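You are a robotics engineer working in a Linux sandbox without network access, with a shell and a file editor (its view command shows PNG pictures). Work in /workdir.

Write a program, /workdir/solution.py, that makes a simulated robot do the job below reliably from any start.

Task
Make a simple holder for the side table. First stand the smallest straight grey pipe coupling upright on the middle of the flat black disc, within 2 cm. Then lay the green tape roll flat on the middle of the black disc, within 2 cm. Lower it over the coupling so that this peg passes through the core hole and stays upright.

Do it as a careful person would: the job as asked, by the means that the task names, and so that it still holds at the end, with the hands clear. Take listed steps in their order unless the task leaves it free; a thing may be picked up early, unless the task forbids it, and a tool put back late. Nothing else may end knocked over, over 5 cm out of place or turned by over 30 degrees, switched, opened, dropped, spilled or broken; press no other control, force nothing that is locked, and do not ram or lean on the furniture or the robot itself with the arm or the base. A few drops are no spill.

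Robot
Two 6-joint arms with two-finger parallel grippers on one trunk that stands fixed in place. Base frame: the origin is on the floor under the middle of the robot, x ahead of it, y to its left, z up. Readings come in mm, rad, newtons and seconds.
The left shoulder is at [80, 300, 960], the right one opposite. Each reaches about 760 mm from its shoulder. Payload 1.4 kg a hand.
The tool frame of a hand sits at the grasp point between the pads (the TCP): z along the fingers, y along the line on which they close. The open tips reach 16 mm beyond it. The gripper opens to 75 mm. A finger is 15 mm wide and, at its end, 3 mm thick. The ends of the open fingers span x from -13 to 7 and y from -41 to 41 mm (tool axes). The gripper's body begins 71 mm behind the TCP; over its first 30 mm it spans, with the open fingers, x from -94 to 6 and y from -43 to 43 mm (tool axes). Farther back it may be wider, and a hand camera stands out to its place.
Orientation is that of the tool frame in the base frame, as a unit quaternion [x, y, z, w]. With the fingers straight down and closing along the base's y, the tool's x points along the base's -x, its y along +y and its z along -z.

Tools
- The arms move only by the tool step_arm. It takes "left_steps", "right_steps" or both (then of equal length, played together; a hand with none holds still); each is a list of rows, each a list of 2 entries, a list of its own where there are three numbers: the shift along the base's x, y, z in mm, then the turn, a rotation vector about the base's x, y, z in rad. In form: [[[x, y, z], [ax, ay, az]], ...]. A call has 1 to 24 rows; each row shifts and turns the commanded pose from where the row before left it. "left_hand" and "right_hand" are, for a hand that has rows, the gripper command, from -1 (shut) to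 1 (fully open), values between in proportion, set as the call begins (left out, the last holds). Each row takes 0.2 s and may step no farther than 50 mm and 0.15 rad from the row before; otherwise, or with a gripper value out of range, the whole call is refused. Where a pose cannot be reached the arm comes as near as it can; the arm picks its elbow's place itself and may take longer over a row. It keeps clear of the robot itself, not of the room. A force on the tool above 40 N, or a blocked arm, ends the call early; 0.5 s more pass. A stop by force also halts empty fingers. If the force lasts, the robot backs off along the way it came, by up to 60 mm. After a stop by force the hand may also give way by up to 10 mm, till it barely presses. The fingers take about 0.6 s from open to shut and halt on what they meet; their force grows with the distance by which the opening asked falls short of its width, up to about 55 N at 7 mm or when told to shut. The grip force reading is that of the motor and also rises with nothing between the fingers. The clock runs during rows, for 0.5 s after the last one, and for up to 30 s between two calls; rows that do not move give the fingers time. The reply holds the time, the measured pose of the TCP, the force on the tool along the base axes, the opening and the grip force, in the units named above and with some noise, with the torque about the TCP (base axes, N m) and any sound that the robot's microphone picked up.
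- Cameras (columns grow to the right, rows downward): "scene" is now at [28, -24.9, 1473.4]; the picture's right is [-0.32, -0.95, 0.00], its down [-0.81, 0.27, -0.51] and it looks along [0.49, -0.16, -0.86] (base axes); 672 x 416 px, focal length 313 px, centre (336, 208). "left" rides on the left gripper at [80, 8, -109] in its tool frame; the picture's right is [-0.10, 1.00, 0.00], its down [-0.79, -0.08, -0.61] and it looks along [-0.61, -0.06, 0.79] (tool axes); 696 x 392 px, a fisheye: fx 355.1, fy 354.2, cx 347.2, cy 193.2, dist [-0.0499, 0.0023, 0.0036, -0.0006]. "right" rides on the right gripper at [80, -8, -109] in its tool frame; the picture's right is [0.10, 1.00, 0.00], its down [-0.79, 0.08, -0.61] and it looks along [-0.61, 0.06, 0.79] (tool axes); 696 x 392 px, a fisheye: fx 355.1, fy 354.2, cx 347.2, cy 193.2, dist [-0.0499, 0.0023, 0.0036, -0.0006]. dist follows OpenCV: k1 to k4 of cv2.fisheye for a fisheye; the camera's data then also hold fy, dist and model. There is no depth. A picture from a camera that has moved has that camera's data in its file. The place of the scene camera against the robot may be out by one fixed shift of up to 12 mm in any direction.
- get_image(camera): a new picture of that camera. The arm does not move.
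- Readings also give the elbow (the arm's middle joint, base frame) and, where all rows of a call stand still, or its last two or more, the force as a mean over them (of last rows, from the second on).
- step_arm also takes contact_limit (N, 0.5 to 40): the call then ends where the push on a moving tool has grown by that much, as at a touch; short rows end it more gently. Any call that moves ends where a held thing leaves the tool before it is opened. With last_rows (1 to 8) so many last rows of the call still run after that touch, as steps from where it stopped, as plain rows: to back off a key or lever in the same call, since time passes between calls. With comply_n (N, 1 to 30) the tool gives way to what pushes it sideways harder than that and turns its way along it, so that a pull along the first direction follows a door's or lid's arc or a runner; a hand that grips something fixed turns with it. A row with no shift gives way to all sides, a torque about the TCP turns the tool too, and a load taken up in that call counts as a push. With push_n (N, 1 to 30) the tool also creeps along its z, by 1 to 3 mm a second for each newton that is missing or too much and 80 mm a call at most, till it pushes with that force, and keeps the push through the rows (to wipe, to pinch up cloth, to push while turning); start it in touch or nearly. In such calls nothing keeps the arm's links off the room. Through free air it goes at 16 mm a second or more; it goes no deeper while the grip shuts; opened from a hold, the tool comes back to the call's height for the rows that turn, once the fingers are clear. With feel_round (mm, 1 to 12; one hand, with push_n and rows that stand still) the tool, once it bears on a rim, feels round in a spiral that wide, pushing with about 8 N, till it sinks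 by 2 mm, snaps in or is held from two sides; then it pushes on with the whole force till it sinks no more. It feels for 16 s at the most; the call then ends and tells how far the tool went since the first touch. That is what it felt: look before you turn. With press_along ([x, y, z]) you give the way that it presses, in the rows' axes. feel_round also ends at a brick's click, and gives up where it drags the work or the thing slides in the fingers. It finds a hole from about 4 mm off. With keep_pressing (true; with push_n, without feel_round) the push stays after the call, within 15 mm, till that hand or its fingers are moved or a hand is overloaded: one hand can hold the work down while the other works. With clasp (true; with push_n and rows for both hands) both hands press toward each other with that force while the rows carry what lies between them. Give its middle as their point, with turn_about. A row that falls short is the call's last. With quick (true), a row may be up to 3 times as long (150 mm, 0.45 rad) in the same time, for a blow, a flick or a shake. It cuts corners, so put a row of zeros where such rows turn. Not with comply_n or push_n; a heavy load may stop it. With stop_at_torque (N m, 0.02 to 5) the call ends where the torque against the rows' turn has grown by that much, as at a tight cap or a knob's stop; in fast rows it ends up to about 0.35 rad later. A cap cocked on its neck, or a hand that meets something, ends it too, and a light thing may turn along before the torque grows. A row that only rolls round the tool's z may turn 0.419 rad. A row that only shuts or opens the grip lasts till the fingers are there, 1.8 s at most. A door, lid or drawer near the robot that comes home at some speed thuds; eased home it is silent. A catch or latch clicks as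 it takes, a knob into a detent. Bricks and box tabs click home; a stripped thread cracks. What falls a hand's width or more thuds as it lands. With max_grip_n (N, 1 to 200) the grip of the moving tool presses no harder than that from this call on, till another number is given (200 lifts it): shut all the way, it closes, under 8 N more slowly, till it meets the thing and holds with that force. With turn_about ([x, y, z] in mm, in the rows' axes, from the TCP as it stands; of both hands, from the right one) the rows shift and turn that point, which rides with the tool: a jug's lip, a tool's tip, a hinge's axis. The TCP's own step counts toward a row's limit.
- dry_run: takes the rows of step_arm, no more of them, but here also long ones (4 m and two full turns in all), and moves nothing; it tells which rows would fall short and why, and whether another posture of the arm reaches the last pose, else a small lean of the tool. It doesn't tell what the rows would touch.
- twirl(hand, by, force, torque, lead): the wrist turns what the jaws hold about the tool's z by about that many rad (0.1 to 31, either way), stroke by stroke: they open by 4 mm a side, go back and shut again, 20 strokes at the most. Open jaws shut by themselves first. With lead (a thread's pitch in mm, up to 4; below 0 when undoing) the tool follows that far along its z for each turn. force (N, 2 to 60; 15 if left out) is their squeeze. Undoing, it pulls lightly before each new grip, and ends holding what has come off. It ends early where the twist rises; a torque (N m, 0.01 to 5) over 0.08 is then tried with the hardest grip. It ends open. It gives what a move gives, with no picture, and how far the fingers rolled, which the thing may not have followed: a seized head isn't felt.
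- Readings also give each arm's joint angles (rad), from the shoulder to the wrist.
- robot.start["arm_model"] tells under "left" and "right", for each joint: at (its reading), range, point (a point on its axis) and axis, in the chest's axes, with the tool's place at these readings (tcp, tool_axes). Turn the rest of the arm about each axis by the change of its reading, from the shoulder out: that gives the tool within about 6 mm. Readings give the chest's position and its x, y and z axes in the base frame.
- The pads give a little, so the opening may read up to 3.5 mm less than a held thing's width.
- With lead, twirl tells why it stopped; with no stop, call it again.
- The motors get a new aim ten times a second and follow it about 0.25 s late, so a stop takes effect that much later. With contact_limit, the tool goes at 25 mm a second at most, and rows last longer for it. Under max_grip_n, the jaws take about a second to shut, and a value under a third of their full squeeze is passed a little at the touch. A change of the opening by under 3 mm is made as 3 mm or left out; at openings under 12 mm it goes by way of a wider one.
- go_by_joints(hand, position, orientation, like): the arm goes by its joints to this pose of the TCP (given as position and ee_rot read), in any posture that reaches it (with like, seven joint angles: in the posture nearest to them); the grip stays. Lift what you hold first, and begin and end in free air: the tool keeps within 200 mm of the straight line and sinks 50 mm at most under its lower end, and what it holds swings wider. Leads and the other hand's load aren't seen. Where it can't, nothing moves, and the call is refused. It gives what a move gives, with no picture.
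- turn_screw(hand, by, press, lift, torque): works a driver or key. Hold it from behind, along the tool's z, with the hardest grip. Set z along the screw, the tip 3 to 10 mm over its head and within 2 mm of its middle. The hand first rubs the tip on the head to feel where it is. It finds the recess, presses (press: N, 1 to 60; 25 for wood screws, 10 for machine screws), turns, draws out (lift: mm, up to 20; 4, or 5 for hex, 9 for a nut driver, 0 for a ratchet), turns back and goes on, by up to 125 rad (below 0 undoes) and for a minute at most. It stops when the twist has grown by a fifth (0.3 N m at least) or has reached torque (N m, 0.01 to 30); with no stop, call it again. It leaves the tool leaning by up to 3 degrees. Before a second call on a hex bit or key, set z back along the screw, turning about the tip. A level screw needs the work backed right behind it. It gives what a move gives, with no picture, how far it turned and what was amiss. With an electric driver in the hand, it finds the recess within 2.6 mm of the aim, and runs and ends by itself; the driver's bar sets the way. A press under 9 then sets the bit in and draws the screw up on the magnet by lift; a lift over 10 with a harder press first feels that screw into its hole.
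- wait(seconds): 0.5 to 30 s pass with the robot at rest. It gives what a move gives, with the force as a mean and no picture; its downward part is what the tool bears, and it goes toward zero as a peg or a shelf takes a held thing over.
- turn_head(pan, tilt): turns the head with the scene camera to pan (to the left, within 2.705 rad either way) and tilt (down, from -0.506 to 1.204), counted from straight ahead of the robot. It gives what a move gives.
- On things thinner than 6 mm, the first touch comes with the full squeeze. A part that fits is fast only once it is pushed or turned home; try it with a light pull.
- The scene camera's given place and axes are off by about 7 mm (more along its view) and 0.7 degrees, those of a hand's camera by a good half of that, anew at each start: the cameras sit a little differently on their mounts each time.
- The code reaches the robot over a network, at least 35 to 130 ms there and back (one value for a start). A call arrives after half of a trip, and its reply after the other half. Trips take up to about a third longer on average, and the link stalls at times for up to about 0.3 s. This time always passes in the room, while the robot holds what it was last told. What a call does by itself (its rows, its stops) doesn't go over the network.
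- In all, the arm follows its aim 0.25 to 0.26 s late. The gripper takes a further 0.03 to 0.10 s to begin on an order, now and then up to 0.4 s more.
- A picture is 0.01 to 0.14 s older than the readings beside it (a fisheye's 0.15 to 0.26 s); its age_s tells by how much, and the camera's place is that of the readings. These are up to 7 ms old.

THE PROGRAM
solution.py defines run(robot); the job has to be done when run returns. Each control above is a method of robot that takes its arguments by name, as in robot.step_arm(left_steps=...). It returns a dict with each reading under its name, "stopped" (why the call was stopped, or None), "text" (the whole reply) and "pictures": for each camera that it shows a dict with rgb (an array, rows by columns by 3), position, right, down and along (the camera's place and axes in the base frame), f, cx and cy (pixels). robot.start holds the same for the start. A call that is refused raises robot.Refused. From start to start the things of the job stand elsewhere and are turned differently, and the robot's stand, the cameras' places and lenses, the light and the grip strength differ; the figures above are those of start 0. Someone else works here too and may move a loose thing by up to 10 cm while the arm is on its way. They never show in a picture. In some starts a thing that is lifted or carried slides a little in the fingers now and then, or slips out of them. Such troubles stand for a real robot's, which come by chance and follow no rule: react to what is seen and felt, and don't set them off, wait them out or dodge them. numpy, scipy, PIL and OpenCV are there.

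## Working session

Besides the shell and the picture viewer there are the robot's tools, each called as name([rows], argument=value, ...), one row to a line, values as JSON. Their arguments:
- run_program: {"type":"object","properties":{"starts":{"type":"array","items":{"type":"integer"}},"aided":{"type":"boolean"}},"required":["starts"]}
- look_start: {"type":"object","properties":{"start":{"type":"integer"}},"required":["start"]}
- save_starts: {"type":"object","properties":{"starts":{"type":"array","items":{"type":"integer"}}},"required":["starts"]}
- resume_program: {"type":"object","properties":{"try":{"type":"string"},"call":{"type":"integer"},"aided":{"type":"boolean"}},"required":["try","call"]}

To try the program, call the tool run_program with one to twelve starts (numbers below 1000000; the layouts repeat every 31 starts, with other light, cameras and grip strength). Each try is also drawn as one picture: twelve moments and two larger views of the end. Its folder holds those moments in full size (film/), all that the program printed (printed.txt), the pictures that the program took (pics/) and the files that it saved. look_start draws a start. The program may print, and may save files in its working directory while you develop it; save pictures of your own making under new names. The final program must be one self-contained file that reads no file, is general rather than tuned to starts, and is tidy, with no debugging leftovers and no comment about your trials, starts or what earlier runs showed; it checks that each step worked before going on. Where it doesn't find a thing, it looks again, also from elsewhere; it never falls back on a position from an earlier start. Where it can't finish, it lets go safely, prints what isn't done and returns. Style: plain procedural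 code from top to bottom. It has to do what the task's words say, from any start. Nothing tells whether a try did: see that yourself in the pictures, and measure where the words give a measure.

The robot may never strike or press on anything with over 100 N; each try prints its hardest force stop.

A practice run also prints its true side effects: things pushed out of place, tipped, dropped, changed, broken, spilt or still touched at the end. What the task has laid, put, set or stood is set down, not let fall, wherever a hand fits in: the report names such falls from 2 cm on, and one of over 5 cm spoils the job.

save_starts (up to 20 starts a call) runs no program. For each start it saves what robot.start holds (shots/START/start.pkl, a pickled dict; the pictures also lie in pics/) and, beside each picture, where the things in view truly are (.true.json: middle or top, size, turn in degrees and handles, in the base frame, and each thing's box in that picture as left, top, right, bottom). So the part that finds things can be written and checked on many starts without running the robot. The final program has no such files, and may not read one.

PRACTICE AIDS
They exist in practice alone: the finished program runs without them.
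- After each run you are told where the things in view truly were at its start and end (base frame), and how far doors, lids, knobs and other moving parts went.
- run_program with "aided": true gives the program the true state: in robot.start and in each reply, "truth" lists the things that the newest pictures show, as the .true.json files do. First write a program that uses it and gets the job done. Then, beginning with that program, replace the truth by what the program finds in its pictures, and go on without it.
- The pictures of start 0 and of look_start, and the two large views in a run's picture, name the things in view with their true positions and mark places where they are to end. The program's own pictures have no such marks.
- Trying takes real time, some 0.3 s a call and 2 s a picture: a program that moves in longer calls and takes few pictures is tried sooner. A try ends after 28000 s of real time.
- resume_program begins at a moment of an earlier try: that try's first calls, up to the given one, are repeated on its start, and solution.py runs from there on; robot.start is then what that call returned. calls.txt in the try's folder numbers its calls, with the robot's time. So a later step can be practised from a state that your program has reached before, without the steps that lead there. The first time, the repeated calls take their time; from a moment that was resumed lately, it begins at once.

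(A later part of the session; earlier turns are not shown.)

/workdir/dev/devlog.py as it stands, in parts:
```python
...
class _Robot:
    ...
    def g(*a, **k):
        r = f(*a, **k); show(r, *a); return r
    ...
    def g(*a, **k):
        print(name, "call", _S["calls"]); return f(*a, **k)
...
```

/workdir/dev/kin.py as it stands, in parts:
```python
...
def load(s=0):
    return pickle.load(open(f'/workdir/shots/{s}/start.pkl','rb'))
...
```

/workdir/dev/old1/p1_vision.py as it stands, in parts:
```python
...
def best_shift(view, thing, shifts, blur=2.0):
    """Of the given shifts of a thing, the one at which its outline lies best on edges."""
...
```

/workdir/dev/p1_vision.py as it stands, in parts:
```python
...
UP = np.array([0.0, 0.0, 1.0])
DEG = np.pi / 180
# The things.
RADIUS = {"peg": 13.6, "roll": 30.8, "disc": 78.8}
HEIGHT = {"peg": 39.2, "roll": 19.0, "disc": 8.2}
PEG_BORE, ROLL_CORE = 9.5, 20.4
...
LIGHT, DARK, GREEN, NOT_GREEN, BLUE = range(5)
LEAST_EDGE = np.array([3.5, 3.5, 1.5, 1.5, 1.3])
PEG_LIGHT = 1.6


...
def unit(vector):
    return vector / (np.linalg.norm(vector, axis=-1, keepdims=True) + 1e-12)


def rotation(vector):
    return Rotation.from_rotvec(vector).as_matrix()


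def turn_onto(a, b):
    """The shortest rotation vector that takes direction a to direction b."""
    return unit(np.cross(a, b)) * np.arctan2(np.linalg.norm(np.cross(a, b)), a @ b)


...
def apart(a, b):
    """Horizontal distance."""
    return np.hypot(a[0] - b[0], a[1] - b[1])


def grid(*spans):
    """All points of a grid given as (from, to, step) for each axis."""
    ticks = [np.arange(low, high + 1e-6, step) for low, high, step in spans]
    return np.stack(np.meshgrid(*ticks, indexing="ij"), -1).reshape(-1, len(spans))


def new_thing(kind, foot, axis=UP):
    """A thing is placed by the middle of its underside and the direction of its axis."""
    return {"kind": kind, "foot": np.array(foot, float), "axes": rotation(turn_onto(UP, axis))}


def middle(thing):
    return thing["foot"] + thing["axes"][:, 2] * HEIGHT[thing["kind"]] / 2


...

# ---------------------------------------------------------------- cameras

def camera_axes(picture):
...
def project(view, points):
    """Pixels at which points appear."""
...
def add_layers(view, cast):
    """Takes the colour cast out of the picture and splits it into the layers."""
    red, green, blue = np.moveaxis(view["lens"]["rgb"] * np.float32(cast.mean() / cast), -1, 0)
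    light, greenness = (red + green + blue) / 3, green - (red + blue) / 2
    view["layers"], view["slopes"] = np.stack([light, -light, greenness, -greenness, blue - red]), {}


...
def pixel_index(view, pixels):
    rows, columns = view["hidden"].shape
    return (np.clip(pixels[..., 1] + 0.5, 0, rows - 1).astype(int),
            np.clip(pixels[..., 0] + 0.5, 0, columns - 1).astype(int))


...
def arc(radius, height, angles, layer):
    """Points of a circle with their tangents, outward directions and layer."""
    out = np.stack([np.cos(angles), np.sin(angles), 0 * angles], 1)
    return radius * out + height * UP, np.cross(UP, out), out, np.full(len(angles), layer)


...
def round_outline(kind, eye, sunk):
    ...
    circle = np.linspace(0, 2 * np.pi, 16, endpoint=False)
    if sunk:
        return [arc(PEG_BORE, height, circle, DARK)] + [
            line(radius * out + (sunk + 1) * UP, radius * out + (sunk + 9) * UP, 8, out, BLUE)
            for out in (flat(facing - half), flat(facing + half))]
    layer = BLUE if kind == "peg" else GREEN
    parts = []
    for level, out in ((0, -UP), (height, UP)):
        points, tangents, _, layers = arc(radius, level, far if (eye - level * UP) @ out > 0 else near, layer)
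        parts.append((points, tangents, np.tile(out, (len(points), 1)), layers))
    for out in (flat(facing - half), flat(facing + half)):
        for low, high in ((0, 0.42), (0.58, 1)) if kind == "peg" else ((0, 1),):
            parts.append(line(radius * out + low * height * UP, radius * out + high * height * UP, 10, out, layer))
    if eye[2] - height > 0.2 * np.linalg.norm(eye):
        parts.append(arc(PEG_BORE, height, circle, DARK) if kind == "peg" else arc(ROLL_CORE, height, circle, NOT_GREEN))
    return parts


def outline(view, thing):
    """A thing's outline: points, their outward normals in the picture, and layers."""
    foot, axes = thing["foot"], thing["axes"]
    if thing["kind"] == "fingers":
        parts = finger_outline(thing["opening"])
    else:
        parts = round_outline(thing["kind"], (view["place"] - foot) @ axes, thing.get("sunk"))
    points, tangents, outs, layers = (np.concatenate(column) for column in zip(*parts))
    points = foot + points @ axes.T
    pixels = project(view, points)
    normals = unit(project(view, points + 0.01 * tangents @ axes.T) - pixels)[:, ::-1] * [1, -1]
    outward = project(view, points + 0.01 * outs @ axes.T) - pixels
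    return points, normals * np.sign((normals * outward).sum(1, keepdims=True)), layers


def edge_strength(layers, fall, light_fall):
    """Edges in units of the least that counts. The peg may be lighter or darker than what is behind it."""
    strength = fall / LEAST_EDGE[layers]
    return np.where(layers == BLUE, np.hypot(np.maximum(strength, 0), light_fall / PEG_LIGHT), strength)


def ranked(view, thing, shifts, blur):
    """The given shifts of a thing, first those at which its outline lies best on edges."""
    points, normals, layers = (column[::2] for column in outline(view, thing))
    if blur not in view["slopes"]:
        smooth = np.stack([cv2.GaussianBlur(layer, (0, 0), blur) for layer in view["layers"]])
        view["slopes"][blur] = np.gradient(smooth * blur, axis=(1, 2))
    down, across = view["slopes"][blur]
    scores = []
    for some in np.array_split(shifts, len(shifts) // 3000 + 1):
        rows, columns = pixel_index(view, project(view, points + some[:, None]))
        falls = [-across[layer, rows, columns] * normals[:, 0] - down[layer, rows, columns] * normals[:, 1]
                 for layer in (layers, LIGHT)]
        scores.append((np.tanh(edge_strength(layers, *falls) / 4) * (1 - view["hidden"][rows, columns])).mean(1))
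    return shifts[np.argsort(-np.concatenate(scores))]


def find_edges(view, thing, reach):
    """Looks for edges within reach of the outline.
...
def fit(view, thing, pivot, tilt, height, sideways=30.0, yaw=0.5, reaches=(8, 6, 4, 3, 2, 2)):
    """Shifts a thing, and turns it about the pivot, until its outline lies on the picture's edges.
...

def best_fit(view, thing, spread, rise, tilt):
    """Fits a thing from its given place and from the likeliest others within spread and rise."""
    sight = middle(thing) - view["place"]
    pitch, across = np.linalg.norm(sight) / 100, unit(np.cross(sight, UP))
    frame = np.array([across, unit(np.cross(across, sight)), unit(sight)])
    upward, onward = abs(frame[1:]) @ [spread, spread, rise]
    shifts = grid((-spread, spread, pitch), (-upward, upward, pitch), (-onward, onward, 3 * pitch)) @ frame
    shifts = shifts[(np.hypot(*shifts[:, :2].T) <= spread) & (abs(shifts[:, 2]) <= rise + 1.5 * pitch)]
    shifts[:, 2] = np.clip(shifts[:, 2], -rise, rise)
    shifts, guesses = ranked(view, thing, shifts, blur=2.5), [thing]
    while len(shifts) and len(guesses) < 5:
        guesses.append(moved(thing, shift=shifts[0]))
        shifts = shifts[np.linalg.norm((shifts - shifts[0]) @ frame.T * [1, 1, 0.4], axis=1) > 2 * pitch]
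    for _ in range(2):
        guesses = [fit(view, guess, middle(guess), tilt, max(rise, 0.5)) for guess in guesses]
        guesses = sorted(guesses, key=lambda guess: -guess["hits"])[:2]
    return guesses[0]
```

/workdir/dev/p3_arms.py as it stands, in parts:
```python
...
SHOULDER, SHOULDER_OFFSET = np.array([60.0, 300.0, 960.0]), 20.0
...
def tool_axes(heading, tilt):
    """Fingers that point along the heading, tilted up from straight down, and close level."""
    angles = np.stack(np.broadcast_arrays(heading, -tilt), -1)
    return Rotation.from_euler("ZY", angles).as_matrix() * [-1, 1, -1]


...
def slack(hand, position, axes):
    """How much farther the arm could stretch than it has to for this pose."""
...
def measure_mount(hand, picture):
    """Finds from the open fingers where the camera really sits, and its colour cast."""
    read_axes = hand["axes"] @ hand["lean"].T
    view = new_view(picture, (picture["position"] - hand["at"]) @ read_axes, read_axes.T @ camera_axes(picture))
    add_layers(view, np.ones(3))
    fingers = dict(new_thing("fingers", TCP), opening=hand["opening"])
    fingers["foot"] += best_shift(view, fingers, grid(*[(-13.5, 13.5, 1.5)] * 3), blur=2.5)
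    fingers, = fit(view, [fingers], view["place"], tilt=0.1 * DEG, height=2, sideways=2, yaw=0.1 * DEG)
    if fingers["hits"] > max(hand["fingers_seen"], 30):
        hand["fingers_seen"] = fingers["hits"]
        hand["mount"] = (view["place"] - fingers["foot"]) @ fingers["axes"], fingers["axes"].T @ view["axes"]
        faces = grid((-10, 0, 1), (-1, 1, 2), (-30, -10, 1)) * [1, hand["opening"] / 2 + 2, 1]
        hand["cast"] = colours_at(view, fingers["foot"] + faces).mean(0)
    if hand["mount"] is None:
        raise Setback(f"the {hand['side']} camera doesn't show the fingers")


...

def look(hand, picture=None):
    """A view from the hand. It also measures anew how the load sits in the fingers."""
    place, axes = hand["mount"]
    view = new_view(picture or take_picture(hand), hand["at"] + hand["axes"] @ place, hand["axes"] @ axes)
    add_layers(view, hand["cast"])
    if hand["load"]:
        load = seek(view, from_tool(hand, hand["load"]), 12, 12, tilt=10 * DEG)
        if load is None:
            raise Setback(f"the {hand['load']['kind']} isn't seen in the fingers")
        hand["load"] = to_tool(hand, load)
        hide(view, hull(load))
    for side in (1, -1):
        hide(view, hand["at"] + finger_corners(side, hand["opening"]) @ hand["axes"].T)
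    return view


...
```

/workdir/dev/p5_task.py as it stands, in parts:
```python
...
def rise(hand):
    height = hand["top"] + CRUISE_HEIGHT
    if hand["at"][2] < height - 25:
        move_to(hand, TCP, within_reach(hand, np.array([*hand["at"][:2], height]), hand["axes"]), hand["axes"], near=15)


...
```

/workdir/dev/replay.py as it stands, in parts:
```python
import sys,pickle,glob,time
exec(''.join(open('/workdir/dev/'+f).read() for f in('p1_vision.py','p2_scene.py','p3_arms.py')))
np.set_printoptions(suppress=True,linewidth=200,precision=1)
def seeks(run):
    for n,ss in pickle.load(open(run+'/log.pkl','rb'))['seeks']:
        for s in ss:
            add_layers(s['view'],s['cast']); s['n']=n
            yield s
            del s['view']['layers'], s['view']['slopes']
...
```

View /tmp/m.png

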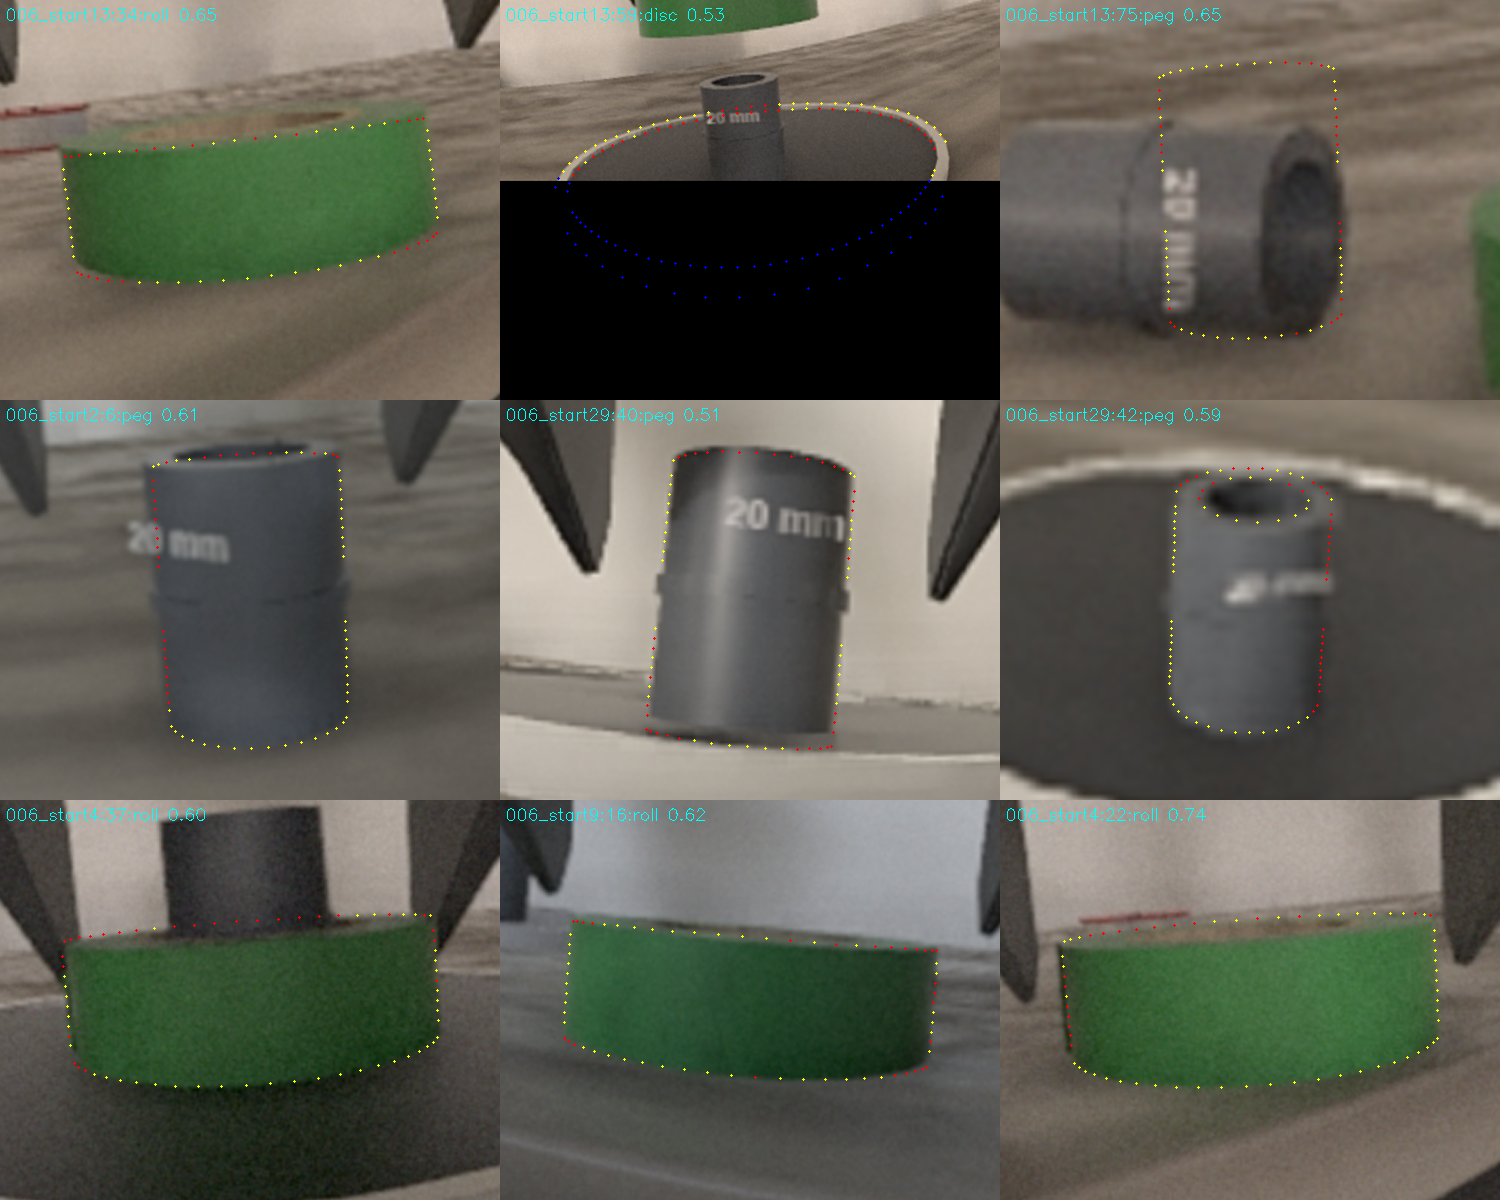

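```bash
cd /workdir/dev; cat > t_edges.py <<'E'
exec(open('/workdir/dev/replay.py').read().split("if __name__")[0])
ro=round_outline
rows=[]
for run in sorted(glob.glob('../runs/00[56]*')):
    for s in seeks(run):
        k=s['thing']['kind']
        if k=='disc' or s['thing'].get('sunk') or not s['truth'] or s['truth']['tilt']>20: continue
        v=s['view'];round_outline=ro
        t=best_fit(v,s['thing'],*s['args'])
        if t['share']<.6 or np.linalg.norm(middle(t)-s['truth']['centre'])>28:continue
        eye=(v['place']-t['foot'])@t['axes'];e=(eye[2]-HEIGHT[k])/np.linalg.norm(eye)
        res=[]
        for which in(0,1):
            def round_outline(kind,eye,sunk):
                r=RADIUS[kind];f=np.arctan2(eye[1],eye[0]);h=np.arccos(r/np.hypot(*eye[:2]));sp=np.linspace(-.9,.9,20)
                p,tt,_,l=arc(r,HEIGHT[kind],f+np.pi+(np.pi-h)*sp if which else f+h*sp,BLUE if kind=='peg' else GREEN)
                return [(p,tt,np.tile(UP,(20,1)),l)]
            _,_,o,n=find_edges(v,t,2);res.append((abs(o)<1.2).sum()/max(n,1))
        rows.append((k=='peg',e,*res))
rows=np.array(rows)
for k in(0,1):
    for lo,hi in zip([-1,0,.03,.06,.1,.15,.2,.3,.45],[0,.03,.06,.1,.15,.2,.3,.45,1]):
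        m=(rows[:,0]==k)&(rows[:,1]>=lo)&(rows[:,1]<hi)
        if m.any():print('roll peg'.split()[k],lo,hi,m.sum(),'near %.2f far %.2f'%tuple(rows[m,2:].mean(0)))
E
python3 t_edges.py
```

```text
roll -1 0 35 near 0.91 far 0.16
roll 0 0.03 6 near 0.78 far 0.86
roll 0.03 0.06 2 near 0.77 far 0.38
roll 0.06 0.1 8 near 0.78 far 0.62
roll 0.1 0.15 16 near 0.71 far 0.94
roll 0.15 0.2 7 near 0.54 far 1.00
roll 0.2 0.3 30 near 0.75 far 0.89
roll 0.3 0.45 15 near 0.67 far 0.94
roll 0.45 1 4 near 0.47 far 0.66
peg -1 0 44 near 0.99 far 0.17
peg 0 0.03 8 near 0.68 far 0.82
peg 0.03 0.06 17 near 0.50 far 0.68
peg 0.06 0.1 14 near 0.51 far 0.70
peg 0.1 0.15 11 near 0.56 far 0.50
peg 0.15 0.2 10 near 0.54 far 0.62
peg 0.2 0.3 13 near 0.42 far 0.38
peg 0.3 0.45 20 near 0.35 far 0.32
peg 0.45 1 17 near 0.23 far 0.69
```

```bash
cd /workdir/dev; python3 - <<'E'
s=open('p1_vision.py').read()
s=s.replace('''        points, tangents, _, layers = arc(radius, level, far if (eye - level * UP) @ out > 0 else near, layer)
''','''        steep = (eye - level * UP) @ out > (0.1 * np.linalg.norm(eye) if kind == "roll" else 0)
        points, tangents, _, layers = arc(radius, level, far if steep else near, layer)
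''')
open('p1_vision.py','w').write(s)
E
cat > t_rel.py <<'E'
exec(open('/workdir/dev/replay.py').read().split("if __name__")[0])
es0=edge_strength
def mk(w):
    def es(layers,fall,light):
        st=es0(layers,fall,light)
        return np.where(layers==GREEN,np.where(st>0.5,np.hypot(st,light/w),st),st)
    return es
V=[es0,mk(3.),mk(1.5)]
R=[]
for run in sorted(sum([glob.glob('../runs/'+a) for a in sys.argv[1:]],[])):
    for n,ss in pickle.load(open(run+'/log.pkl','rb'))['seeks']:
        ks=[s['thing']['kind'] for s in ss]
        if ks[:1]!=['roll'] or 'peg' not in ks or not all(s['ok'] for s in ss):continue
        r,p=ss[0],ss[ks.index('peg')]
        if apart(r['found']['foot'],p['found']['foot'])>15: continue
        for s in(r,p):add_layers(s['view'],s['cast'])
        f=unit((p['found']['foot']-p['view']['place'])*[1,1,0]);F=np.array([f,np.cross(UP,f),UP])
        edge_strength=es0;pt=best_fit(p['view'],p['thing'],*p['args']);pe=middle(pt)-p['truth']['centre']
        o=[]
        for edge_strength in V:
            t=best_fit(r['view'],r['thing'],*r['args']);o.append([*F@(middle(t)-r['truth']['centre']-pe),t['share']*10])
        print(run[-10:],n,'%.2f'%pt['share'],*np.array(o));R.append(o)
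print(np.mean(R,0));print(np.std(R,0))
E
python3 t_rel.py '00[56]*'
```

```text
005_start0 54 0.68 [-1.3 -0.7 -0.3  9. ] [-1.4 -0.6 -0.3  8.9] [-1.3 -0.6 -0.3  8.1]
005_start0 55 0.69 [-0.4 -0.1 -0.5  8.7] [-0.7 -0.1 -0.4  8.8] [-0.6 -0.1 -0.4  8.5]
005_start0 56 0.74 [ 3.1 -0.1 -2.3  8.6] [ 2.8 -0.1 -2.2  9. ] [ 2.8 -0.1 -2.1  8.3]
005_start0 57 0.73 [ 0.4 -0.7  0.1  8.9] [ 0.1 -0.7  0.2  8.9] [ 0.1 -0.7  0.2  8.3]
005_start0 58 0.75 [-1.3 -0.8  1.   8.6] [-1.7 -0.7  1.2  8.8] [-1.8 -0.7  1.2  8.2]
006_start2 24 0.77 [1.3 0.2 0.4 9.9] [1.2 0.2 0.3 9.9] [1.3 0.2 0.3 8.8]
006_start2 25 0.84 [ 0.6 -0.8  0.6  9.6] [ 0.7 -0.8  0.5  9.6] [ 0.8 -0.7  0.5  9.1]
06_start29 61 0.88 [ 1.4 -0.4  0.7 10. ] [ 0.8 -0.5  0.7  9.6] [ 0.8 -0.5  0.7  9.7]
06_start29 62 0.98 [ 2.1 -0.5  0.1  9.7] [ 1.5 -0.6  0.1  9.7] [ 1.5 -0.6  0.1  9.7]
006_start4 34 0.71 [ 0.3  0.2 -0.   8.5] [-0.6  0.3  0.4  7.8] [-0.6  0.3  0.3  7.4]
006_start4 35 0.75 [-0.2  0.5  1.   7.5] [-0.5  0.7  1.2  8.2] [-0.6  0.7  1.2  8.2]
006_start9 23 0.64 [2.  0.5 0.5 9.1] [1.2 0.3 0.4 9.4] [1.1 0.3 0.4 9.4]
006_start9 24 0.89 [0.2 0.4 0.6 8.7] [-0.4  0.2  0.6  9.3] [-0.4  0.2  0.6  9.3]
006_start9 25 0.78 [0.7 0.6 0.9 8.5] [-0.7  0.3  0.9  9.1] [-0.8  0.4  0.9  9.1]
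006_start9 26 0.74 [1.4 0.7 0.2 8.1] [ 0.4  0.4 -0.   9.6] [ 0.4  0.5 -0.1  9.6]
[[ 0.7 -0.1  0.2  8.9]
 [ 0.2 -0.1  0.3  9.1]
 [ 0.2 -0.1  0.2  8.8]]
[[1.2 0.5 0.8 0.7]
 [1.2 0.5 0.8 0.5]
 [1.2 0.5 0.8 0.7]]
```

```bash
cd /workdir/runs; for r in 006_start2 006_start29; do echo == $r; awk '/^thread_roll/{f=1} f' $r/printed.txt | awk '/^lower/{n++} n>=2' | grep -v "^  pic .* NO\|^scene\|^park" | cut -c1-150 | sed 's/\[0. 0. 0.\]//; s/  */ /g' | awk '/^inspected/{exit} {print}' | head -62; done
```

```text
== 006_start2
lower call 155
 156 t175 l cmd [-0.2 0.4 -3. ] at [629.5, 64.1, 950.8] F [1.4, -0.4, 0.5] g 60.7 32.4 
 157 t176 l cmd [ 0.7 -0.4 -2.8] at [630.4, 63.9, 950.3] F [2.2, -0.7, 1.5] g 60.7 32.7 
 158 t176 l cmd [-0. -0.2 -2.3] at [629.9, 63.5, 946.1] F [1.7, -0.7, 1.0] g 60.7 32.4 
 pic 25 roll OK foot [634.1 62. 926.3] moved [-0.1 0.1 0. ] lean [0.3 0.5] share 0.96 65 err [ -1.8 -11.1 15.8] tilt 1
 load in tool [10.8 0. 17.1] [-71.4 0.5 -70. ] slack 37 tilt 45.1
 pic 25 disc OK foot [641.7 57. 875.3] moved [ 0.3 -1.9 0.8] lean [ 0.1 -0.1] share 0.60 49 err [ -1.3 -11. 16.4] tilt 0
 pic 25 peg OK foot [635.2 59.8 881.5] moved [0.3 0.1 0.2] lean [ 0.1 -0.1] share 0.84 42 err [ -1.8 -10.2 15.1] tilt 1
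line_up call 160
 161 t179 l cmd [ 0.9 -1.7 0. ] at [629.7, 63.4, 945.5] F [-11.7, 5.2, -2.5] g 60.7 31.5 
 162 t180 l cmd [ 1.1 -1.5 0.5] at [631.9, 61.8, 946.8] F [-12.3, 6.2, -2.1] g 60.7 32.1 
 163 t181 l cmd [-0.7 -0.2 -0.6] at [631.9, 61.6, 947.2] F [-5.0, 2.4, -0.4] g 60.7 32.3 
 164 t182 l cmd [-0.7 -0.1 -0.9] at [631.9, 61.4, 947.0] F [2.2, 0.6, 1.8] g 60.7 32.2 
 165 t183 l cmd [-0.7 0.1 -0.7] at [630.6, 61.5, 943.3] F [2.4, -0.5, 0.9] g 60.7 32.3 
lower call 165
 166 t184 l cmd [ 0.4 -0. -3. ] at [631.2, 61.7, 942.2] F [3.4, -1.6, 1.8] g 60.7 32.1 
 167 t185 l cmd [-0.1 -0.1 -3. ] at [630.0, 61.7, 937.0] F [1.7, -1.1, 0.3] g 60.7 32.5 
 168 t186 l cmd [ 0.8 -0.1 -3. ] at [631.5, 60.6, 937.7] F [-0.5, 0.6, 2.4] g 60.7 32.0 
 169 t186 l cmd [-0.3 0.6 -3. ] at [630.5, 61.1, 931.7] F [2.0, -1.2, 1.1] g 60.7 32.5 
 170 t187 l cmd [ 0.4 0.3 -2.2] at [630.6, 61.2, 930.1] F [2.8, -1.2, 0.9] g 60.7 32.9 
 pic 26 roll OK foot [634.6 59.5 910.3] moved [-0.1 -0. 0. ] lean [0. 0.6] share 0.97 66 err [ -2.3 -11.5 15.8] tilt 1
 load in tool [10.8 -0. 17.1] [-71.4 0.7 -70. ] slack 42 tilt 45.1
lower call 172
 173 t190 l cmd [ 0.4 0.2 -3. ] at [631.7, 61.1, 930.3] F [1.2, -0.6, 0.8] g 60.7 32.5 
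 174 t190 l cmd [-0.4 0.3 -3. ] at [631.5, 61.6, 927.0] F [2.0, -1.3, 1.5] g 60.7 32.4 
 175 t191 l cmd [-0.3 -0. -3. ] at [631.3, 61.4, 925.2] F [1.2, 0.0, 1.3] g 60.7 32.1 
 176 t192 l cmd [-0.2 0.1 -3. ] at [631.5, 61.6, 922.4] F [2.5, -0.9, 2.4] g 60.7 32.3 
 177 t193 l cmd [-0.3 -0. -3. ] at [630.2, 61.4, 917.3] F [0.7, -0.7, 1.3] g 60.7 32.2 
 178 t194 l cmd [ 0.7 0.1 -3. ] at [631.1, 61.5, 916.1] F [1.6, -0.5, 2.8] g 60.7 32.8 
 179 t194 l cmd [-0. 0. -3.] at [630.0, 62.0, 910.7] F [-2.8, 1.4, 1.7] g 60.7 32.3 
 180 t195 l cmd [ 0.8 -0.3 -3. ] at [631.2, 61.8, 911.5] F [-1.5, 0.7, 1.6] g 60.7 32.0 
 181 t196 l cmd [-0.1 -0.1 -3. ] at [631.6, 61.5, 906.7] F [-1.0, 0.1, 1.0] g 60.7 32.2 
 182 t197 l cmd [-0.4 0. -3. ] at [631.6, 61.1, 904.9] F [0.1, -0.8, 2.0] g 60.7 31.8 
 183 t198 l cmd [-0.4 0.4 -3. ] at [632.1, 61.5, 902.7] F [0.6, -0.2, 0.7] g 60.7 32.4 
 184 t199 l cmd [-0.8 0.1 -3. ] at [634.3, 60.4, 902.0] F [4.5, -1.6, 2.5] g 60.7 32.1 
 185 t199 l cmd [-2.5 0.9 -2.9] at [634.0, 60.4, 902.2] F [4.9, -2.6, 3.2] g 60.7 32.3 
 186 t200 l cmd [-2.4 1. -3. ] at [633.4, 60.1, 902.8] F [6.4, -2.8, 4.2] g 60.7 32.7 
 187 t201 l cmd [-2.5 1.4 -2.8] [1. 1.9 0.3] at [628.7, 62.8, 900.6] F [-12.0, 4.5, 1.6] g 60.7 32.6 
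 188 t202 l cmd [ 0. 0. 11.5] at [625.0, 64.7, 901.4] F [-5.9, 3.0, -0.4] g 60.7 32.4 
 pic 27 roll OK foot [628.8 63.2 881.6] moved [-0.1 0. 0. ] lean [0.5 1.1] share 0.87 59 err [ -3. -10.9 15.1] tilt 1
 load in tool [10.9 -0.1 17. ] [-71.4 0.7 -70. ] slack 54 tilt 44.3
let_go call 190
 191 t205 l cmd [0. 0. 0.] at [624.2, 65.0, 900.8] F [-5.8, 3.0, -1.1] g 74.5 0.1 
 192 t206 l cmd [ 0. 0. 12.] at [623.3, 65.0, 909.0] F [-6.7, 3.3, -2.2] g 74.5 0.1 
 193 t208 l cmd [-32.4 13.3 40. ] at [594.0, 77.0, 944.0] F [4.1, -2.1, 0.9] g 74.5 0.0 
 194 t209 l cmd [ 0. 0. 66.3] at [592.2, 77.6, 1015.8] F [-4.3, 1.9, -2.9] g 74.5 0.0 
 195 t214 l cmd [-332.2 322.4 -5.5] [-1.5 34.6 48.1] at [263.1, 400.7, 1009.6] F [2.6, 0.4, 1.5] g 74.5 0.1 
 198 t219 l cmd [ 251.4 -282. 0.7] [ 0.5 -15.7 -48. ] at [510.1, 120.5, 1012.7] F [-5.4, 3.2, -3.8] g 74.5 0.0 
 199 t221 l cmd [0. 0. 0.] at [510.1, 120.4, 1012.7] F [-5.1, 3.1, -2.4] g 74.5 0.0 
 pic 29 disc OK foot [642.1 56.2 867.7] moved [ 6.9 -14.3 -7.6] lean [0.1 0.1] share 1.00 126 err [ -0.9 -11.8 8.8] tilt 0
 pic 29 roll OK foot [631.1 62.1 874.5] moved [-11.4 6.2 0.3] lean [-0. -0.] share 0.80 67 err [ -0.9 -11.9 8. ] tilt 1
 pic 29 peg OK foot [633.3 60.6 874.5] moved [ 2.2 -1.5 -0.1] lean [-0. 0.] share 0.81 26 err [ -0.7 -11.4 8.1] tilt 1
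== 006_start29
lower call 318
 319 t388 r cmd [-0.3 -0.2 -3. ] at [737.7, -112.5, 940.0] F [2.5, 1.1, 1.9] g 60.7 35.6 
 320 t389 r cmd [-0.6 -0.3 -3. ] at [736.3, -112.7, 925.7] F [-4.2, -1.0, -0.5] g 60.7 35.8 
 pic 62 roll OK foot [ 744.6 -110.5 904.2] moved [-0. 0. 0.] lean [ 1.4 -4.7] share 0.97 66 err [ 3.8 -2.7 0.7] tilt 5
 load in tool [14.7 -0. 18.1] [-82.5 0.3 -56.5] slack 6 tilt 60.6
 pic 62 disc OK foot [ 761.4 -106.3 860. ] moved [ 0.7 -0.1 0.4] lean [ 0.1 -0.1] share 0.68 66 err [ 3.4 -2.3 1.1] tilt 0
 pic 62 peg OK foot [ 746.3 -110.7 866.7] moved [0.3 0.1 0.7] lean [0. 0.1] share 0.94 45 err [ 2.3 -2.7 0.3] tilt 1
line_up call 322
 323 t392 r cmd [ 1.4 -0.1 0. ] at [736.8, -113.0, 927.7] F [-5.5, -0.6, -0.7] g 60.7 35.6 
 324 t393 r cmd [ 1. 0. -1.5] at [739.1, -112.7, 934.2] F [-6.2, -1.1, -1.2] g 60.7 35.9 
 325 t394 r cmd [-1.1 -0.3 -6.8] at [736.8, -112.7, 917.4] F [5.0, 2.3, -0.5] g 60.7 35.7 
 326 t395 r cmd [ 1. -0.3 6.8] at [738.4, -113.0, 928.7] F [-4.1, -1.0, -1.4] g 60.7 35.6 
lower call 326
 327 t396 r cmd [-0.4 -0.1 -3. ] at [738.2, -113.1, 926.4] F [10.0, 3.6, 0.4] g 60.7 35.5 
 328 t396 r cmd [-0.2 -0. -3. ] at [737.0, -113.3, 919.0] F [4.0, 2.0, 0.3] g 60.7 35.6 
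 329 t397 r cmd [ 0.8 0.2 -2.4] at [737.4, -113.4, 917.8] F [4.9, 2.2, 1.3] g 60.7 35.8 
 pic 63 roll OK foot [ 745.6 -111.1 896. ] moved [ 0. -0. -0.1] lean [ 1.5 -4.7] share 1.00 68 err [ 2.8 -2.3 0.4] tilt 5
 load in tool [14.7 -0. 18.2] [-82.7 0.3 -56.2] slack 8 tilt 60.8
lower call 331
 332 t399 r cmd [ 0.5 0.3 -3. ] at [737.9, -113.2, 918.0] F [-0.2, 1.3, 0.8] g 60.7 35.6 
 333 t400 r cmd [ 0. 0.1 -3. ] at [739.4, -112.8, 919.6] F [0.4, 0.8, 1.3] g 60.7 35.5 
 334 t401 r cmd [-1.1 -0.2 -3. ] at [738.2, -113.4, 911.1] F [4.2, 1.0, 1.2] g 60.7 35.8 
 335 t401 r cmd [-0.2 0.2 -3. ] at [737.6, -113.1, 907.2] F [5.3, 0.7, -0.1] g 60.7 35.8 
 336 t402 r cmd [ 0.2 0. -3. ] at [737.4, -113.2, 904.1] F [-1.0, -0.1, 0.0] g 60.7 35.8 
 337 t403 r cmd [ 0.4 0.1 -3. ] at [738.6, -113.1, 905.4] F [2.6, 1.0, 0.1] g 60.7 35.8 
 338 t404 r cmd [-0.1 0.3 -2.7] [-0.6 1.8 -0.1] at [739.5, -112.4, 906.1] F [-11.2, -3.2, -0.4] g 60.7 35.4 
 339 t405 r cmd [-0.9 -0.4 -3. ] at [737.2, -112.1, 897.9] F [-13.3, -5.0, -0.2] g 60.7 35.8 
 340 t406 r cmd [ 0.9 -0.6 -3. ] at [738.8, -112.7, 899.9] F [3.9, 1.8, -0.1] g 60.7 36.2 
 341 t406 r cmd [-0.3 -0.2 -3. ] at [738.5, -113.2, 895.2] F [2.0, 0.6, 1.8] g 60.7 35.6 
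 342 t407 r cmd [-0.1 0.2 -3. ] at [738.5, -113.5, 891.4] F [3.6, 0.6, 0.0] g 60.7 35.8 
 343 t408 r cmd [-0.1 0.4 -3. ] at [738.9, -112.8, 891.1] F [3.3, 1.0, 2.1] g 60.7 35.5 
 344 t409 r cmd [-0.4 -0.1 -3. ] at [741.1, -112.0, 891.2] F [4.0, 1.3, 1.9] g 60.7 35.7 
 345 t410 r cmd [-2.4 -0.8 -2.8] [-0.6 1.6 0. ] at [739.0, -112.6, 890.7] F [2.1, 0.5, 0.4] g 60.7 35.8 
 346 t410 r cmd [-0.4 -0.2 -3. ] at [740.1, -112.3, 890.1] F [-13.5, -3.2, 0.1] g 60.7 34.9 
 347 t412 r cmd [ 0. 0. 13.3] at [735.6, -112.7, 890.7] F [-15.6, -3.9, -0.8] g 60.7 36.1 
 pic 65 roll OK foot [ 743.3 -111.6 869.3] moved [-0.1 -0.1 -0. ] lean [ 0.6 -2.2] share 0.94 64 err [ 2.9 -1.7 -0.2] tilt 2
 load in tool [14.8 -0.1 18.1] [-82.8 0.4 -56.1] slack 6 tilt 58.2
let_go call 351
 352 t417 r cmd [0. 0. 0.] at [735.6, -113.1, 891.6] F [0.3, -0.2, -0.8] g 74.8 0.2 
 353 t418 r cmd [-3.8 -1.1 12. ] at [732.1, -114.3, 891.0] F [7.9, 2.1, -1.8] g 74.8 0.0 
 354 t419 r cmd [-33.7 -9.6 40. ] at [700.5, -124.0, 936.5] F [6.8, 2.0, 0.4] g 74.8 0.0 
 355 t420 r cmd [-28.9 -7.9 58.5] at [673.8, -133.3, 997.4] F [4.4, 1.8, 0.7] g 74.8 0.1 
 356 t425 r cmd [-413.8 -266.7 -2.4] [ 4.6 48.9 -39.5] at [256.5, -398.3, 1000.3] F [1.7, -0.7, 0.5] g 74.8 0.0 
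 359 t430 r cmd [266.6 219. -5.3] [ -1.7 -15.3 40.9] at [523.9, -183.3, 997.5] F [-7.3, -1.7, -2.6] g 74.8 0.2 
 360 t432 r cmd [0. 0. 0.] at [524.0, -183.2, 997.6] F [-4.9, -2.2, -2.6] g 74.8 0.0 
 pic 67 disc OK foot [ 757.1 -104.1 856.3] moved [-8. 12.1 -3.7] lean [-0.1 0.5] share 0.91 115 err [-0.9 -0.1 -2.6] tilt 0
 pic 67 roll OK foot [ 741.5 -109.7 864.5] moved [-16.7 -5.7 0.1] lean [-0. 0.] share 0.86 72 err [ 0.5 0.3 -2. ] tilt 1
 pic 67 peg OK foot [ 743.7 -108.8 864.4] moved [ 2.2 0.9 -0.1] lean [-0. 0.] share 0.75 24 err [ 1.7 0.2 -2. ] tilt 1
```

```bash
cd /workdir/dev; python3 - <<'E'
s=open('p1_vision.py').read()
s=s.replace('''RADIUS = {"peg": 13.6, "roll": 30.8, "disc": 78.8}
HEIGHT = {"peg": 39.2, "roll": 19.0, "disc": 8.2}''','''RADIUS = {"peg": 13.6, "fallen peg": 24.0, "roll": 30.8, "disc": 78.8}
HEIGHT = {"peg": 39.2, "fallen peg": 28.0, "roll": 19.0, "disc": 8.2}''')
s=s.replace('PEG_LIGHT = 1.6\n','PEG_LIGHT, ROLL_LIGHT = 1.6, 3.0\n')
s=s.replace('''def new_thing(kind, foot, axis=UP):
    """A thing is placed by the middle of its underside and the direction of its axis."""
    return {"kind": kind, "foot": np.array(foot, float), "axes": rotation(turn_onto(UP, axis))}
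''','''def new_thing(kind, foot, heading=0.0):
    """A thing is placed by the middle of its underside and its axes. A fallen peg lies along its x."""
    return {"kind": kind, "foot": np.array(foot, float), "axes": rotation(heading * UP)}
''')
s=s.replace('''# ---------------------------------------------------------------- cameras
''','''def as_peg(fallen, eye):
    """A fallen peg described as a peg, with the end that is nearer to the eye as its top."""
    way = np.sign((eye - fallen["foot"]) @ fallen["axes"][:, 0]) or 1
    axes = fallen["axes"] @ rotation([0, way * 90 * DEG, 0])
    return {"kind": "peg", "foot": middle(fallen) - axes[:, 2] * HEIGHT["peg"] / 2, "axes": axes}


# ---------------------------------------------------------------- cameras
''')
s=s.replace('''    foot, axes = thing["foot"], thing["axes"]
    if thing["kind"] == "fingers":''','''    if thing["kind"] == "fallen peg":
        thing = as_peg(thing, view["place"])
    foot, axes = thing["foot"], thing["axes"]
    if thing["kind"] == "fingers":''')
a=s.index('def edge_strength');b=s.index('def ranked')
s=s[:a]+'''def edge_strength(layers, fall, light_fall):
    """Edges in units of the least that counts. Peg and roll may be lighter or darker than what is behind."""
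    strength = fall / LEAST_EDGE[layers]
    light = np.where(layers == BLUE, 1 / PEG_LIGHT, ((layers == GREEN) & (strength > 0.5)) / ROLL_LIGHT)
    return np.where(light > 0, np.hypot(np.maximum(strength, 0), light * light_fall), strength)


'''+s[b:]
s=s.replace('''def best_fit(view, thing, spread, rise, tilt):
    """Fits a thing from its given place and from the likeliest others within spread and rise."""''','''def best_fit(view, thing, spread, rise, tilt):
    """Fits a thing from its given place and the likeliest others within spread (sideways) and rise."""''')
s=s.rstrip('\n')+'''


def seek(view, thing, spread, rise, tilt=1 * DEG, least=0.55):
    """Gives the thing where the view shows it, or None."""
    thing = best_fit(view, thing, spread, rise, tilt)
    return thing if thing["share"] > least and thing["hits"] >= 18 else None


'''
open('p1_vision.py','w').write(s)
s=open('p3_arms.py').read()
a=s.index('def seek');b=s.index('def look(')
s=s[:a]+s[b:]
s=s.replace('best_shift(view, fingers, grid(*[(-13.5, 13.5, 1.5)] * 3), blur=2.5)','ranked(view, fingers, grid(*[(-13.5, 13.5, 1.5)] * 3), blur=2.5)[0]')
s=s.replace('fingers, = fit(view, [fingers],','fingers = fit(view, fingers,')
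open('p3_arms.py','w').write(s)
E
cat > t_lie.py <<'E'
exec(open('/workdir/dev/replay.py').read().split("if __name__")[0])
for run in ['../runs/006_start13','../runs/006_start29','../runs/006_start2']:
  for s in seeks(run):
    if s['thing']['kind']!='peg' or s['args'][0] not in(45,66) or not s['truth']:continue
    th=s['thing'];v=s['view']
    if run.endswith('13') and s['n']>61: th=new_thing('peg',[616,-20,866])
    t0=time.time();u=best_fit(v,th,45,15,DEG)
    ls=[best_fit(v,new_thing('fallen peg',th['foot'],h*DEG),45,15,DEG) for h in range(0,180,20)];l=max(ls,key=lambda t:t['share'])
    print(run[-7:],s['n'],'true tilt',s['truth']['tilt'],'up %.2f'%u['share'],u['hits'],middle(u)-s['truth']['centre'],'lie %.2f'%l['share'],l['hits'],middle(l)-s['truth']['centre'],np.degrees(np.arctan2(*l['axes'][1::-1,0])).round(),'%.1f'%(time.time()-t0))
print(s['truth'])
E
python3 t_lie.py
python3 - <<'E'
exec(''.join(open('/workdir/dev/'+f).read() for f in('p1_vision.py','p2_scene.py','p3_arms.py')))
import pickle,glob
st=pickle.load(open(sorted(glob.glob('/workdir/shots/*/start.pkl'))[0],'rb'))
am=st['arm_model']['left'];print({k:(v if k!='joints' else [j['range'] for j in v]) for k,v in am.items()} if isinstance(am,dict) else am)
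hand={'shoulder':SHOULDER,'lean':np.eye(3)}
for t in(-45,-36,-25,0):
  print(t,[[int(slack(hand,np.array([60+r,300,900.]),tool_axes(s*DEG,t*DEG))) for r in(455,505)] for s in(0,70,90,100,110,120)])
for t in(30,54):
  print(t,[[int(slack(hand,np.array([60+r,300,885.]),tool_axes(s*DEG,t*DEG))) for r in(500,560,620,680)] for s in(0,30,45,60,75,90)])
E
```

```text
start13 2 true tilt 0 up 0.45 40 [285.  -66.1   8. ] lie 0.57 50 [ 177.4 -133.9   46.7] 85.0 1.8
start13 3 true tilt 0 up 0.36 32 [272.6 -80.3 -33.9] lie 0.51 37 [206.3 -75.1   4.9] 57.0 2.1
start13 4 true tilt 0 up 0.82 59 [-2.  -0.7  9.2] lie 0.57 41 [-31.2 -24.5  19.2] 66.0 3.3
start13 10 true tilt 0 up 0.22 19 [306.9 -84.9 -47.6] lie 0.57 41 [239.8 -56.4  24.6] 83.0 1.8
start13 11 true tilt 0 up 0.82 59 [-1.4 -0.2 10.2] lie 0.60 43 [-6.8  9.2  3.7] 62.0 1.9
start13 20 true tilt 1 up 0.73 64 [-6.2  1.1  8.8] lie 0.67 48 [129.2 -37.9 -51.3] 76.0 1.8
start13 29 true tilt 1 up 0.67 59 [ 3.5 -2.5  2.2] lie 0.61 44 [139.5 -40.7 -54. ] 79.0 1.9
start13 32 true tilt 1 up 0.76 67 [-5.   0.5  7.6] lie 0.74 53 [130.5 -38.  -52.5] 79.0 1.8
start13 36 true tilt 1 up 0.78 69 [ 0.7 -1.1  4.3] lie 0.72 52 [141.2 -43.  -58.8] 70.0 1.8
start13 39 true tilt 1 up 0.74 65 [ 1.4 -1.   3.4] lie 0.67 48 [132.7 -39.2 -53.8] 74.0 1.7
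start13 47 true tilt 1 up 0.72 63 [ 1.5 -1.8  3.4] lie 0.65 47 [122.3 -37.4 -49. ] 72.0 1.7
start13 50 true tilt 1 up 0.64 56 [ 0.1 -0.8  4.3] lie 0.88 63 [130.8 -37.6 -53.8] 74.0 1.7
start13 62 true tilt 92 up 0.47 40 [-5.9 10.9 18.9] lie 0.75 54 [ 97.4 -92.3 -69.9] 41.0 1.7
start13 63 true tilt 92 up 0.47 34 [ 44.8 -35.9  -0.6] lie 0.75 66 [-3.6 -7.8  9.4] 42.0 1.9
start13 65 true tilt 92 up 0.42 37 [ 60.6 -49.1 -49.1] lie 0.93 67 [ 1.3 -4.5  2.6] 43.0 1.8
start13 66 true tilt 92 up 0.43 31 [30.7 -5.7  3.3] lie 0.81 71 [-3.9 -7.7  9.1] 42.0 1.9
start13 68 true tilt 92 up 0.56 46 [-4.7 10.6 18.6] lie 0.88 63 [ 3.2 -5.5  2.6] 44.0 1.7
start13 69 true tilt 92 up 0.60 43 [ 61.3 -42.8  -7.8] lie 0.82 72 [-4.1 -8.3  9.4] 43.0 1.9
start13 71 true tilt 92 up 0.47 41 [-29.6  32.2  21.5] lie 0.86 60 [ 5.4 -9.5  0.6] 37.0 1.8
start13 72 true tilt 92 up 0.46 33 [ 1.3  0.1 15.7] lie 0.93 67 [-7.2 -5.1 12.3] 49.0 2.0
start13 74 true tilt 92 up 0.49 43 [ 76.6 -62.9 -59.2] lie 0.75 54 [ 5.1 -9.3  0.3] 37.0 1.8
start13 75 true tilt 92 up 0.67 48 [ 33.9 -31.8   4.4] lie 0.74 65 [-6.6 -7.1 10.9] 42.0 2.1
start29 2 true tilt 0 up 0.49 43 [ 132.2 -221.2   31. ] lie 0.62 45 [ 138.5 -248.7  -14.8] 57.0 2.7
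start29 3 true tilt 0 up 0.40 35 [ 124.1 -246.4   38.2] lie 0.56 40 [  83.2 -236.6   44.4] 110.0 2.7
start29 4 true tilt 0 up 0.89 78 [ 2.7 -1.2 -4.7] lie 0.71 51 [25.8 29.6  0.6] 88.0 2.7
start29 11 true tilt 0 up 0.34 30 [323.4 -21.3 -52.3] lie 0.64 46 [379.1 -21.5 -38.6] 95.0 1.7
start29 12 true tilt 0 up 0.89 64 [ 3.5  0.3 -3.1] lie 0.75 54 [103.1  10.4  -8.9] 116.0 2.0
start29 18 true tilt 0 up 0.33 29 [231.5 -71.1  39.7] lie 0.57 50 [406.7 -44.4 -51.3] 83.0 1.8
start29 19 true tilt 0 up 0.90 65 [ 4.2 -0.2 -3.3] lie 0.82 59 [107.2  11.9 -10.5] 118.0 2.0
start29 25 true tilt 0 up 0.36 32 [228.9 -70.8  42. ] lie 0.62 55 [387.2 -44.9 -42.7] 80.0 1.8
start29 26 true tilt 0 up 0.86 62 [ 4.1 -1.4 -3.1] lie 0.58 42 [ 26.7 -29.6   3.4] 124.0 2.1
start29 36 true tilt 2 up 0.72 63 [-1.9 -0.5 -0.5] lie 0.72 52 [131.   41.6 -51.7] 108.0 1.8
start29 37 true tilt 2 up 0.89 64 [ 4.2 -2.5 -1.9] lie 0.52 46 [ -3.6 -42.7 -10. ] 138.0 2.2
start29 42 true tilt 2 up 0.65 57 [-5.4 -3.   2.4] lie 0.71 51 [116.9  33.8 -44.2] 105.0 1.7
start29 43 true tilt 2 up 0.94 68 [ 3.3  0.2 -1. ] lie 0.55 48 [180.9  57.9  -9.3] -34.0 2.0
start29 53 true tilt 1 up 0.65 57 [ 6.8  0.6 -5.3] lie 0.82 59 [133.6  39.4 -52.9] 111.0 1.8
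_start2 2 true tilt 0 up 0.32 28 [  79.3 -121.6  -42. ] lie 0.53 38 [  51.2 -132.3   10.9] 124.0 1.8
_start2 3 true tilt 0 up 0.18 16 [ -14.4 -168.7   12.9] lie 0.58 42 [ 125.8 -188.   -17.5] 78.0 1.9
_start2 4 true tilt 0 up 0.86 76 [-0.8 -3.8 14.1] lie 0.64 56 [ 20.5 -46.7  -8.4] 89.0 2.0
_start2 16 true tilt 1 up 0.76 67 [-7.3 -7.9 13.8] lie 0.64 46 [ 72.6 -46.1 -27.7] 62.0 1.9
{'name': 'pipe coupling', 'centre': [634.0, 72.0, 886.0], 'size': [28.0, 27.0, 39.0], 'yaw': -158.0, 'tilt': 1, 'foot_top_z': [866.0, 906.0]}
{'at': [0.00035, 0.4667, 0.0, 1.62682, 1.0465, 1.56416, -0.00436], 'range': [[-2.58309, 3.01942], [-1.53589, 2.05949], [0.0, 0.0], [0.03491, 3.05433], [-1.53589, 1.53589], [0.03491, 3.10669], [-2.05949, 2.05949]], 'point': [[60.0, 300.0, -40.9], [80.0, 300.0, 0.0], [80.0, 300.0, 0.0], [198.8, 299.9, 235.8], [441.0, 299.9, 165.5], [480.6, 299.9, 91.5], [441.2, 299.6, 56.2]], 'axis': [[0.0, 0.0, -1.0], [0.0003, 1.0, 0.0], [0.0, 0.0, 0.0], [0.0003, 1.0, 0.0], [0.0003, 1.0, 0.0], [1.0, -0.0003, 0.0017], [-0.0017, 0.0067, 1.0]], 'slides': [False, False, False, False, False, False, False], 'tcp': [397.4, 299.0, -74.9], 'tool_axes': [[-1.0, 0.0046, -0.0017], [0.0046, 1.0, -0.0067], [0.0017, -0.0067, -1.0]]}
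-45 [[-124, -174], [-33, -80], [25, -19], [60, 15], [97, 53], [135, 91]]
-36 [[-105, -154], [-20, -67], [31, -13], [61, 16], [92, 47], [123, 79]]
-25 [[-77, -125], [-5, -52], [37, -8], [60, 14], [84, 38], [107, 62]]
0 [[4, -42], [29, -17], [43, -3], [50, 3], [57, 10], [63, 17]]
30 [[88, 32, -24, -82], [77, 21, -35, -93], [63, 7, -49, -107], [45, -10, -67, -125], [24, -31, -88, -146], [2, -53, -110, -168]]
54 [[188, 130, 72, 14], [163, 107, 49, -8], [133, 77, 21, -36], [90, 35, -20, -76], [38, -16, -71, -127], [-12, -67, -124, -180]]
```

```bash
cd /workdir/dev; cat > t_col.py <<'E'
exec(open('/workdir/dev/replay.py').read().split("if __name__")[0])
def ratio(v,pts):
    px=project(v,pts);r,c=pixel_index(v,px);ok=v['hidden'][r,c]==0
    L=v['layers'];b=cv2.GaussianBlur(L[BLUE],(0,0),1.5)[r,c];l=cv2.GaussianBlur(L[LIGHT],(0,0),1.5)[r,c]
    return (100*b/(l+4))[ok]
for run in sorted(glob.glob('../runs/00[56]*')):
  P={'free':[],'held':[],'disc':[]};D=[];W=[]
  for s in seeks(run):
    t=s['found'];v=s['view']
    if not s['ok'] or t.get('sunk'):continue
    if t['kind']=='peg' and t['share']>.65:
        ac=unit(np.cross(middle(t)-v['place'],UP));g=grid((-9,9,3),(4,36,4))
        x=ratio(v,t['foot']+np.outer(g[:,0],ac)+np.outer(g[:,1],UP))
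        if len(x)>10:P['held' if s['args'][0]==12 else 'disc' if s['args'][0] in(66,6,25) else 'free'].append(np.percentile(x,[15,50]))
    if t['kind']=='disc' and t['share']>.9:
        D.append(np.percentile(ratio(v,t['foot']+arc(55,6,np.arange(30)*.21,0)[0]),[50,85]));W.append(np.percentile(ratio(v,t['foot']+arc(110,0,np.arange(30)*.21,0)[0]),[50,85]))
  print(run[-7:],*[(k,np.min(p,0).round().tolist(),np.max(p,0).round().tolist()) for k,p in P.items() if p],'disc',np.median(D,0),'wood',np.median(W,0))
E
python3 t_col.py
```

```text
_start0 ('free', [14.0, 17.0], [19.0, 25.0]) ('held', [15.0, 16.0], [19.0, 20.0]) ('disc', [15.0, 18.0], [24.0, 25.0]) disc [ 8.5 10.9] wood [-10.9  -8.2]
start13 ('free', [15.0, 16.0], [16.0, 18.0]) ('held', [14.0, 17.0], [16.0, 19.0]) ('disc', [18.0, 22.0], [19.0, 24.0]) disc [6.9 9. ] wood [-9.7 -8. ]
_start2 ('free', [18.0, 20.0], [19.0, 24.0]) ('held', [19.0, 20.0], [21.0, 22.0]) ('disc', [16.0, 24.0], [23.0, 25.0]) disc [10.8 12.7] wood [-10.7  -9.9]
start26 ('free', [15.0, 16.0], [22.0, 23.0]) ('held', [13.0, 16.0], [20.0, 21.0]) ('disc', [20.0, 24.0], [22.0, 26.0]) disc [10.7 14.1] wood [-9.5 -8.5]
start29 ('free', [8.0, 14.0], [18.0, 20.0]) ('held', [9.0, 15.0], [19.0, 20.0]) ('disc', [14.0, 18.0], [17.0, 21.0]) disc [5.7 7.8] wood [-11.9 -10.8]
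_start4 ('free', [21.0, 22.0], [24.0, 26.0]) ('held', [18.0, 19.0], [22.0, 23.0]) ('disc', [18.0, 22.0], [21.0, 24.0]) disc [ 7.9 12.5] wood [-8.3 -6.8]
_start9 ('free', [8.0, 12.0], [12.0, 15.0]) ('held', [9.0, 12.0], [12.0, 16.0]) ('disc', [17.0, 20.0], [18.0, 23.0]) disc [ 8.2 11.6] wood [-15.2 -13.4]
```

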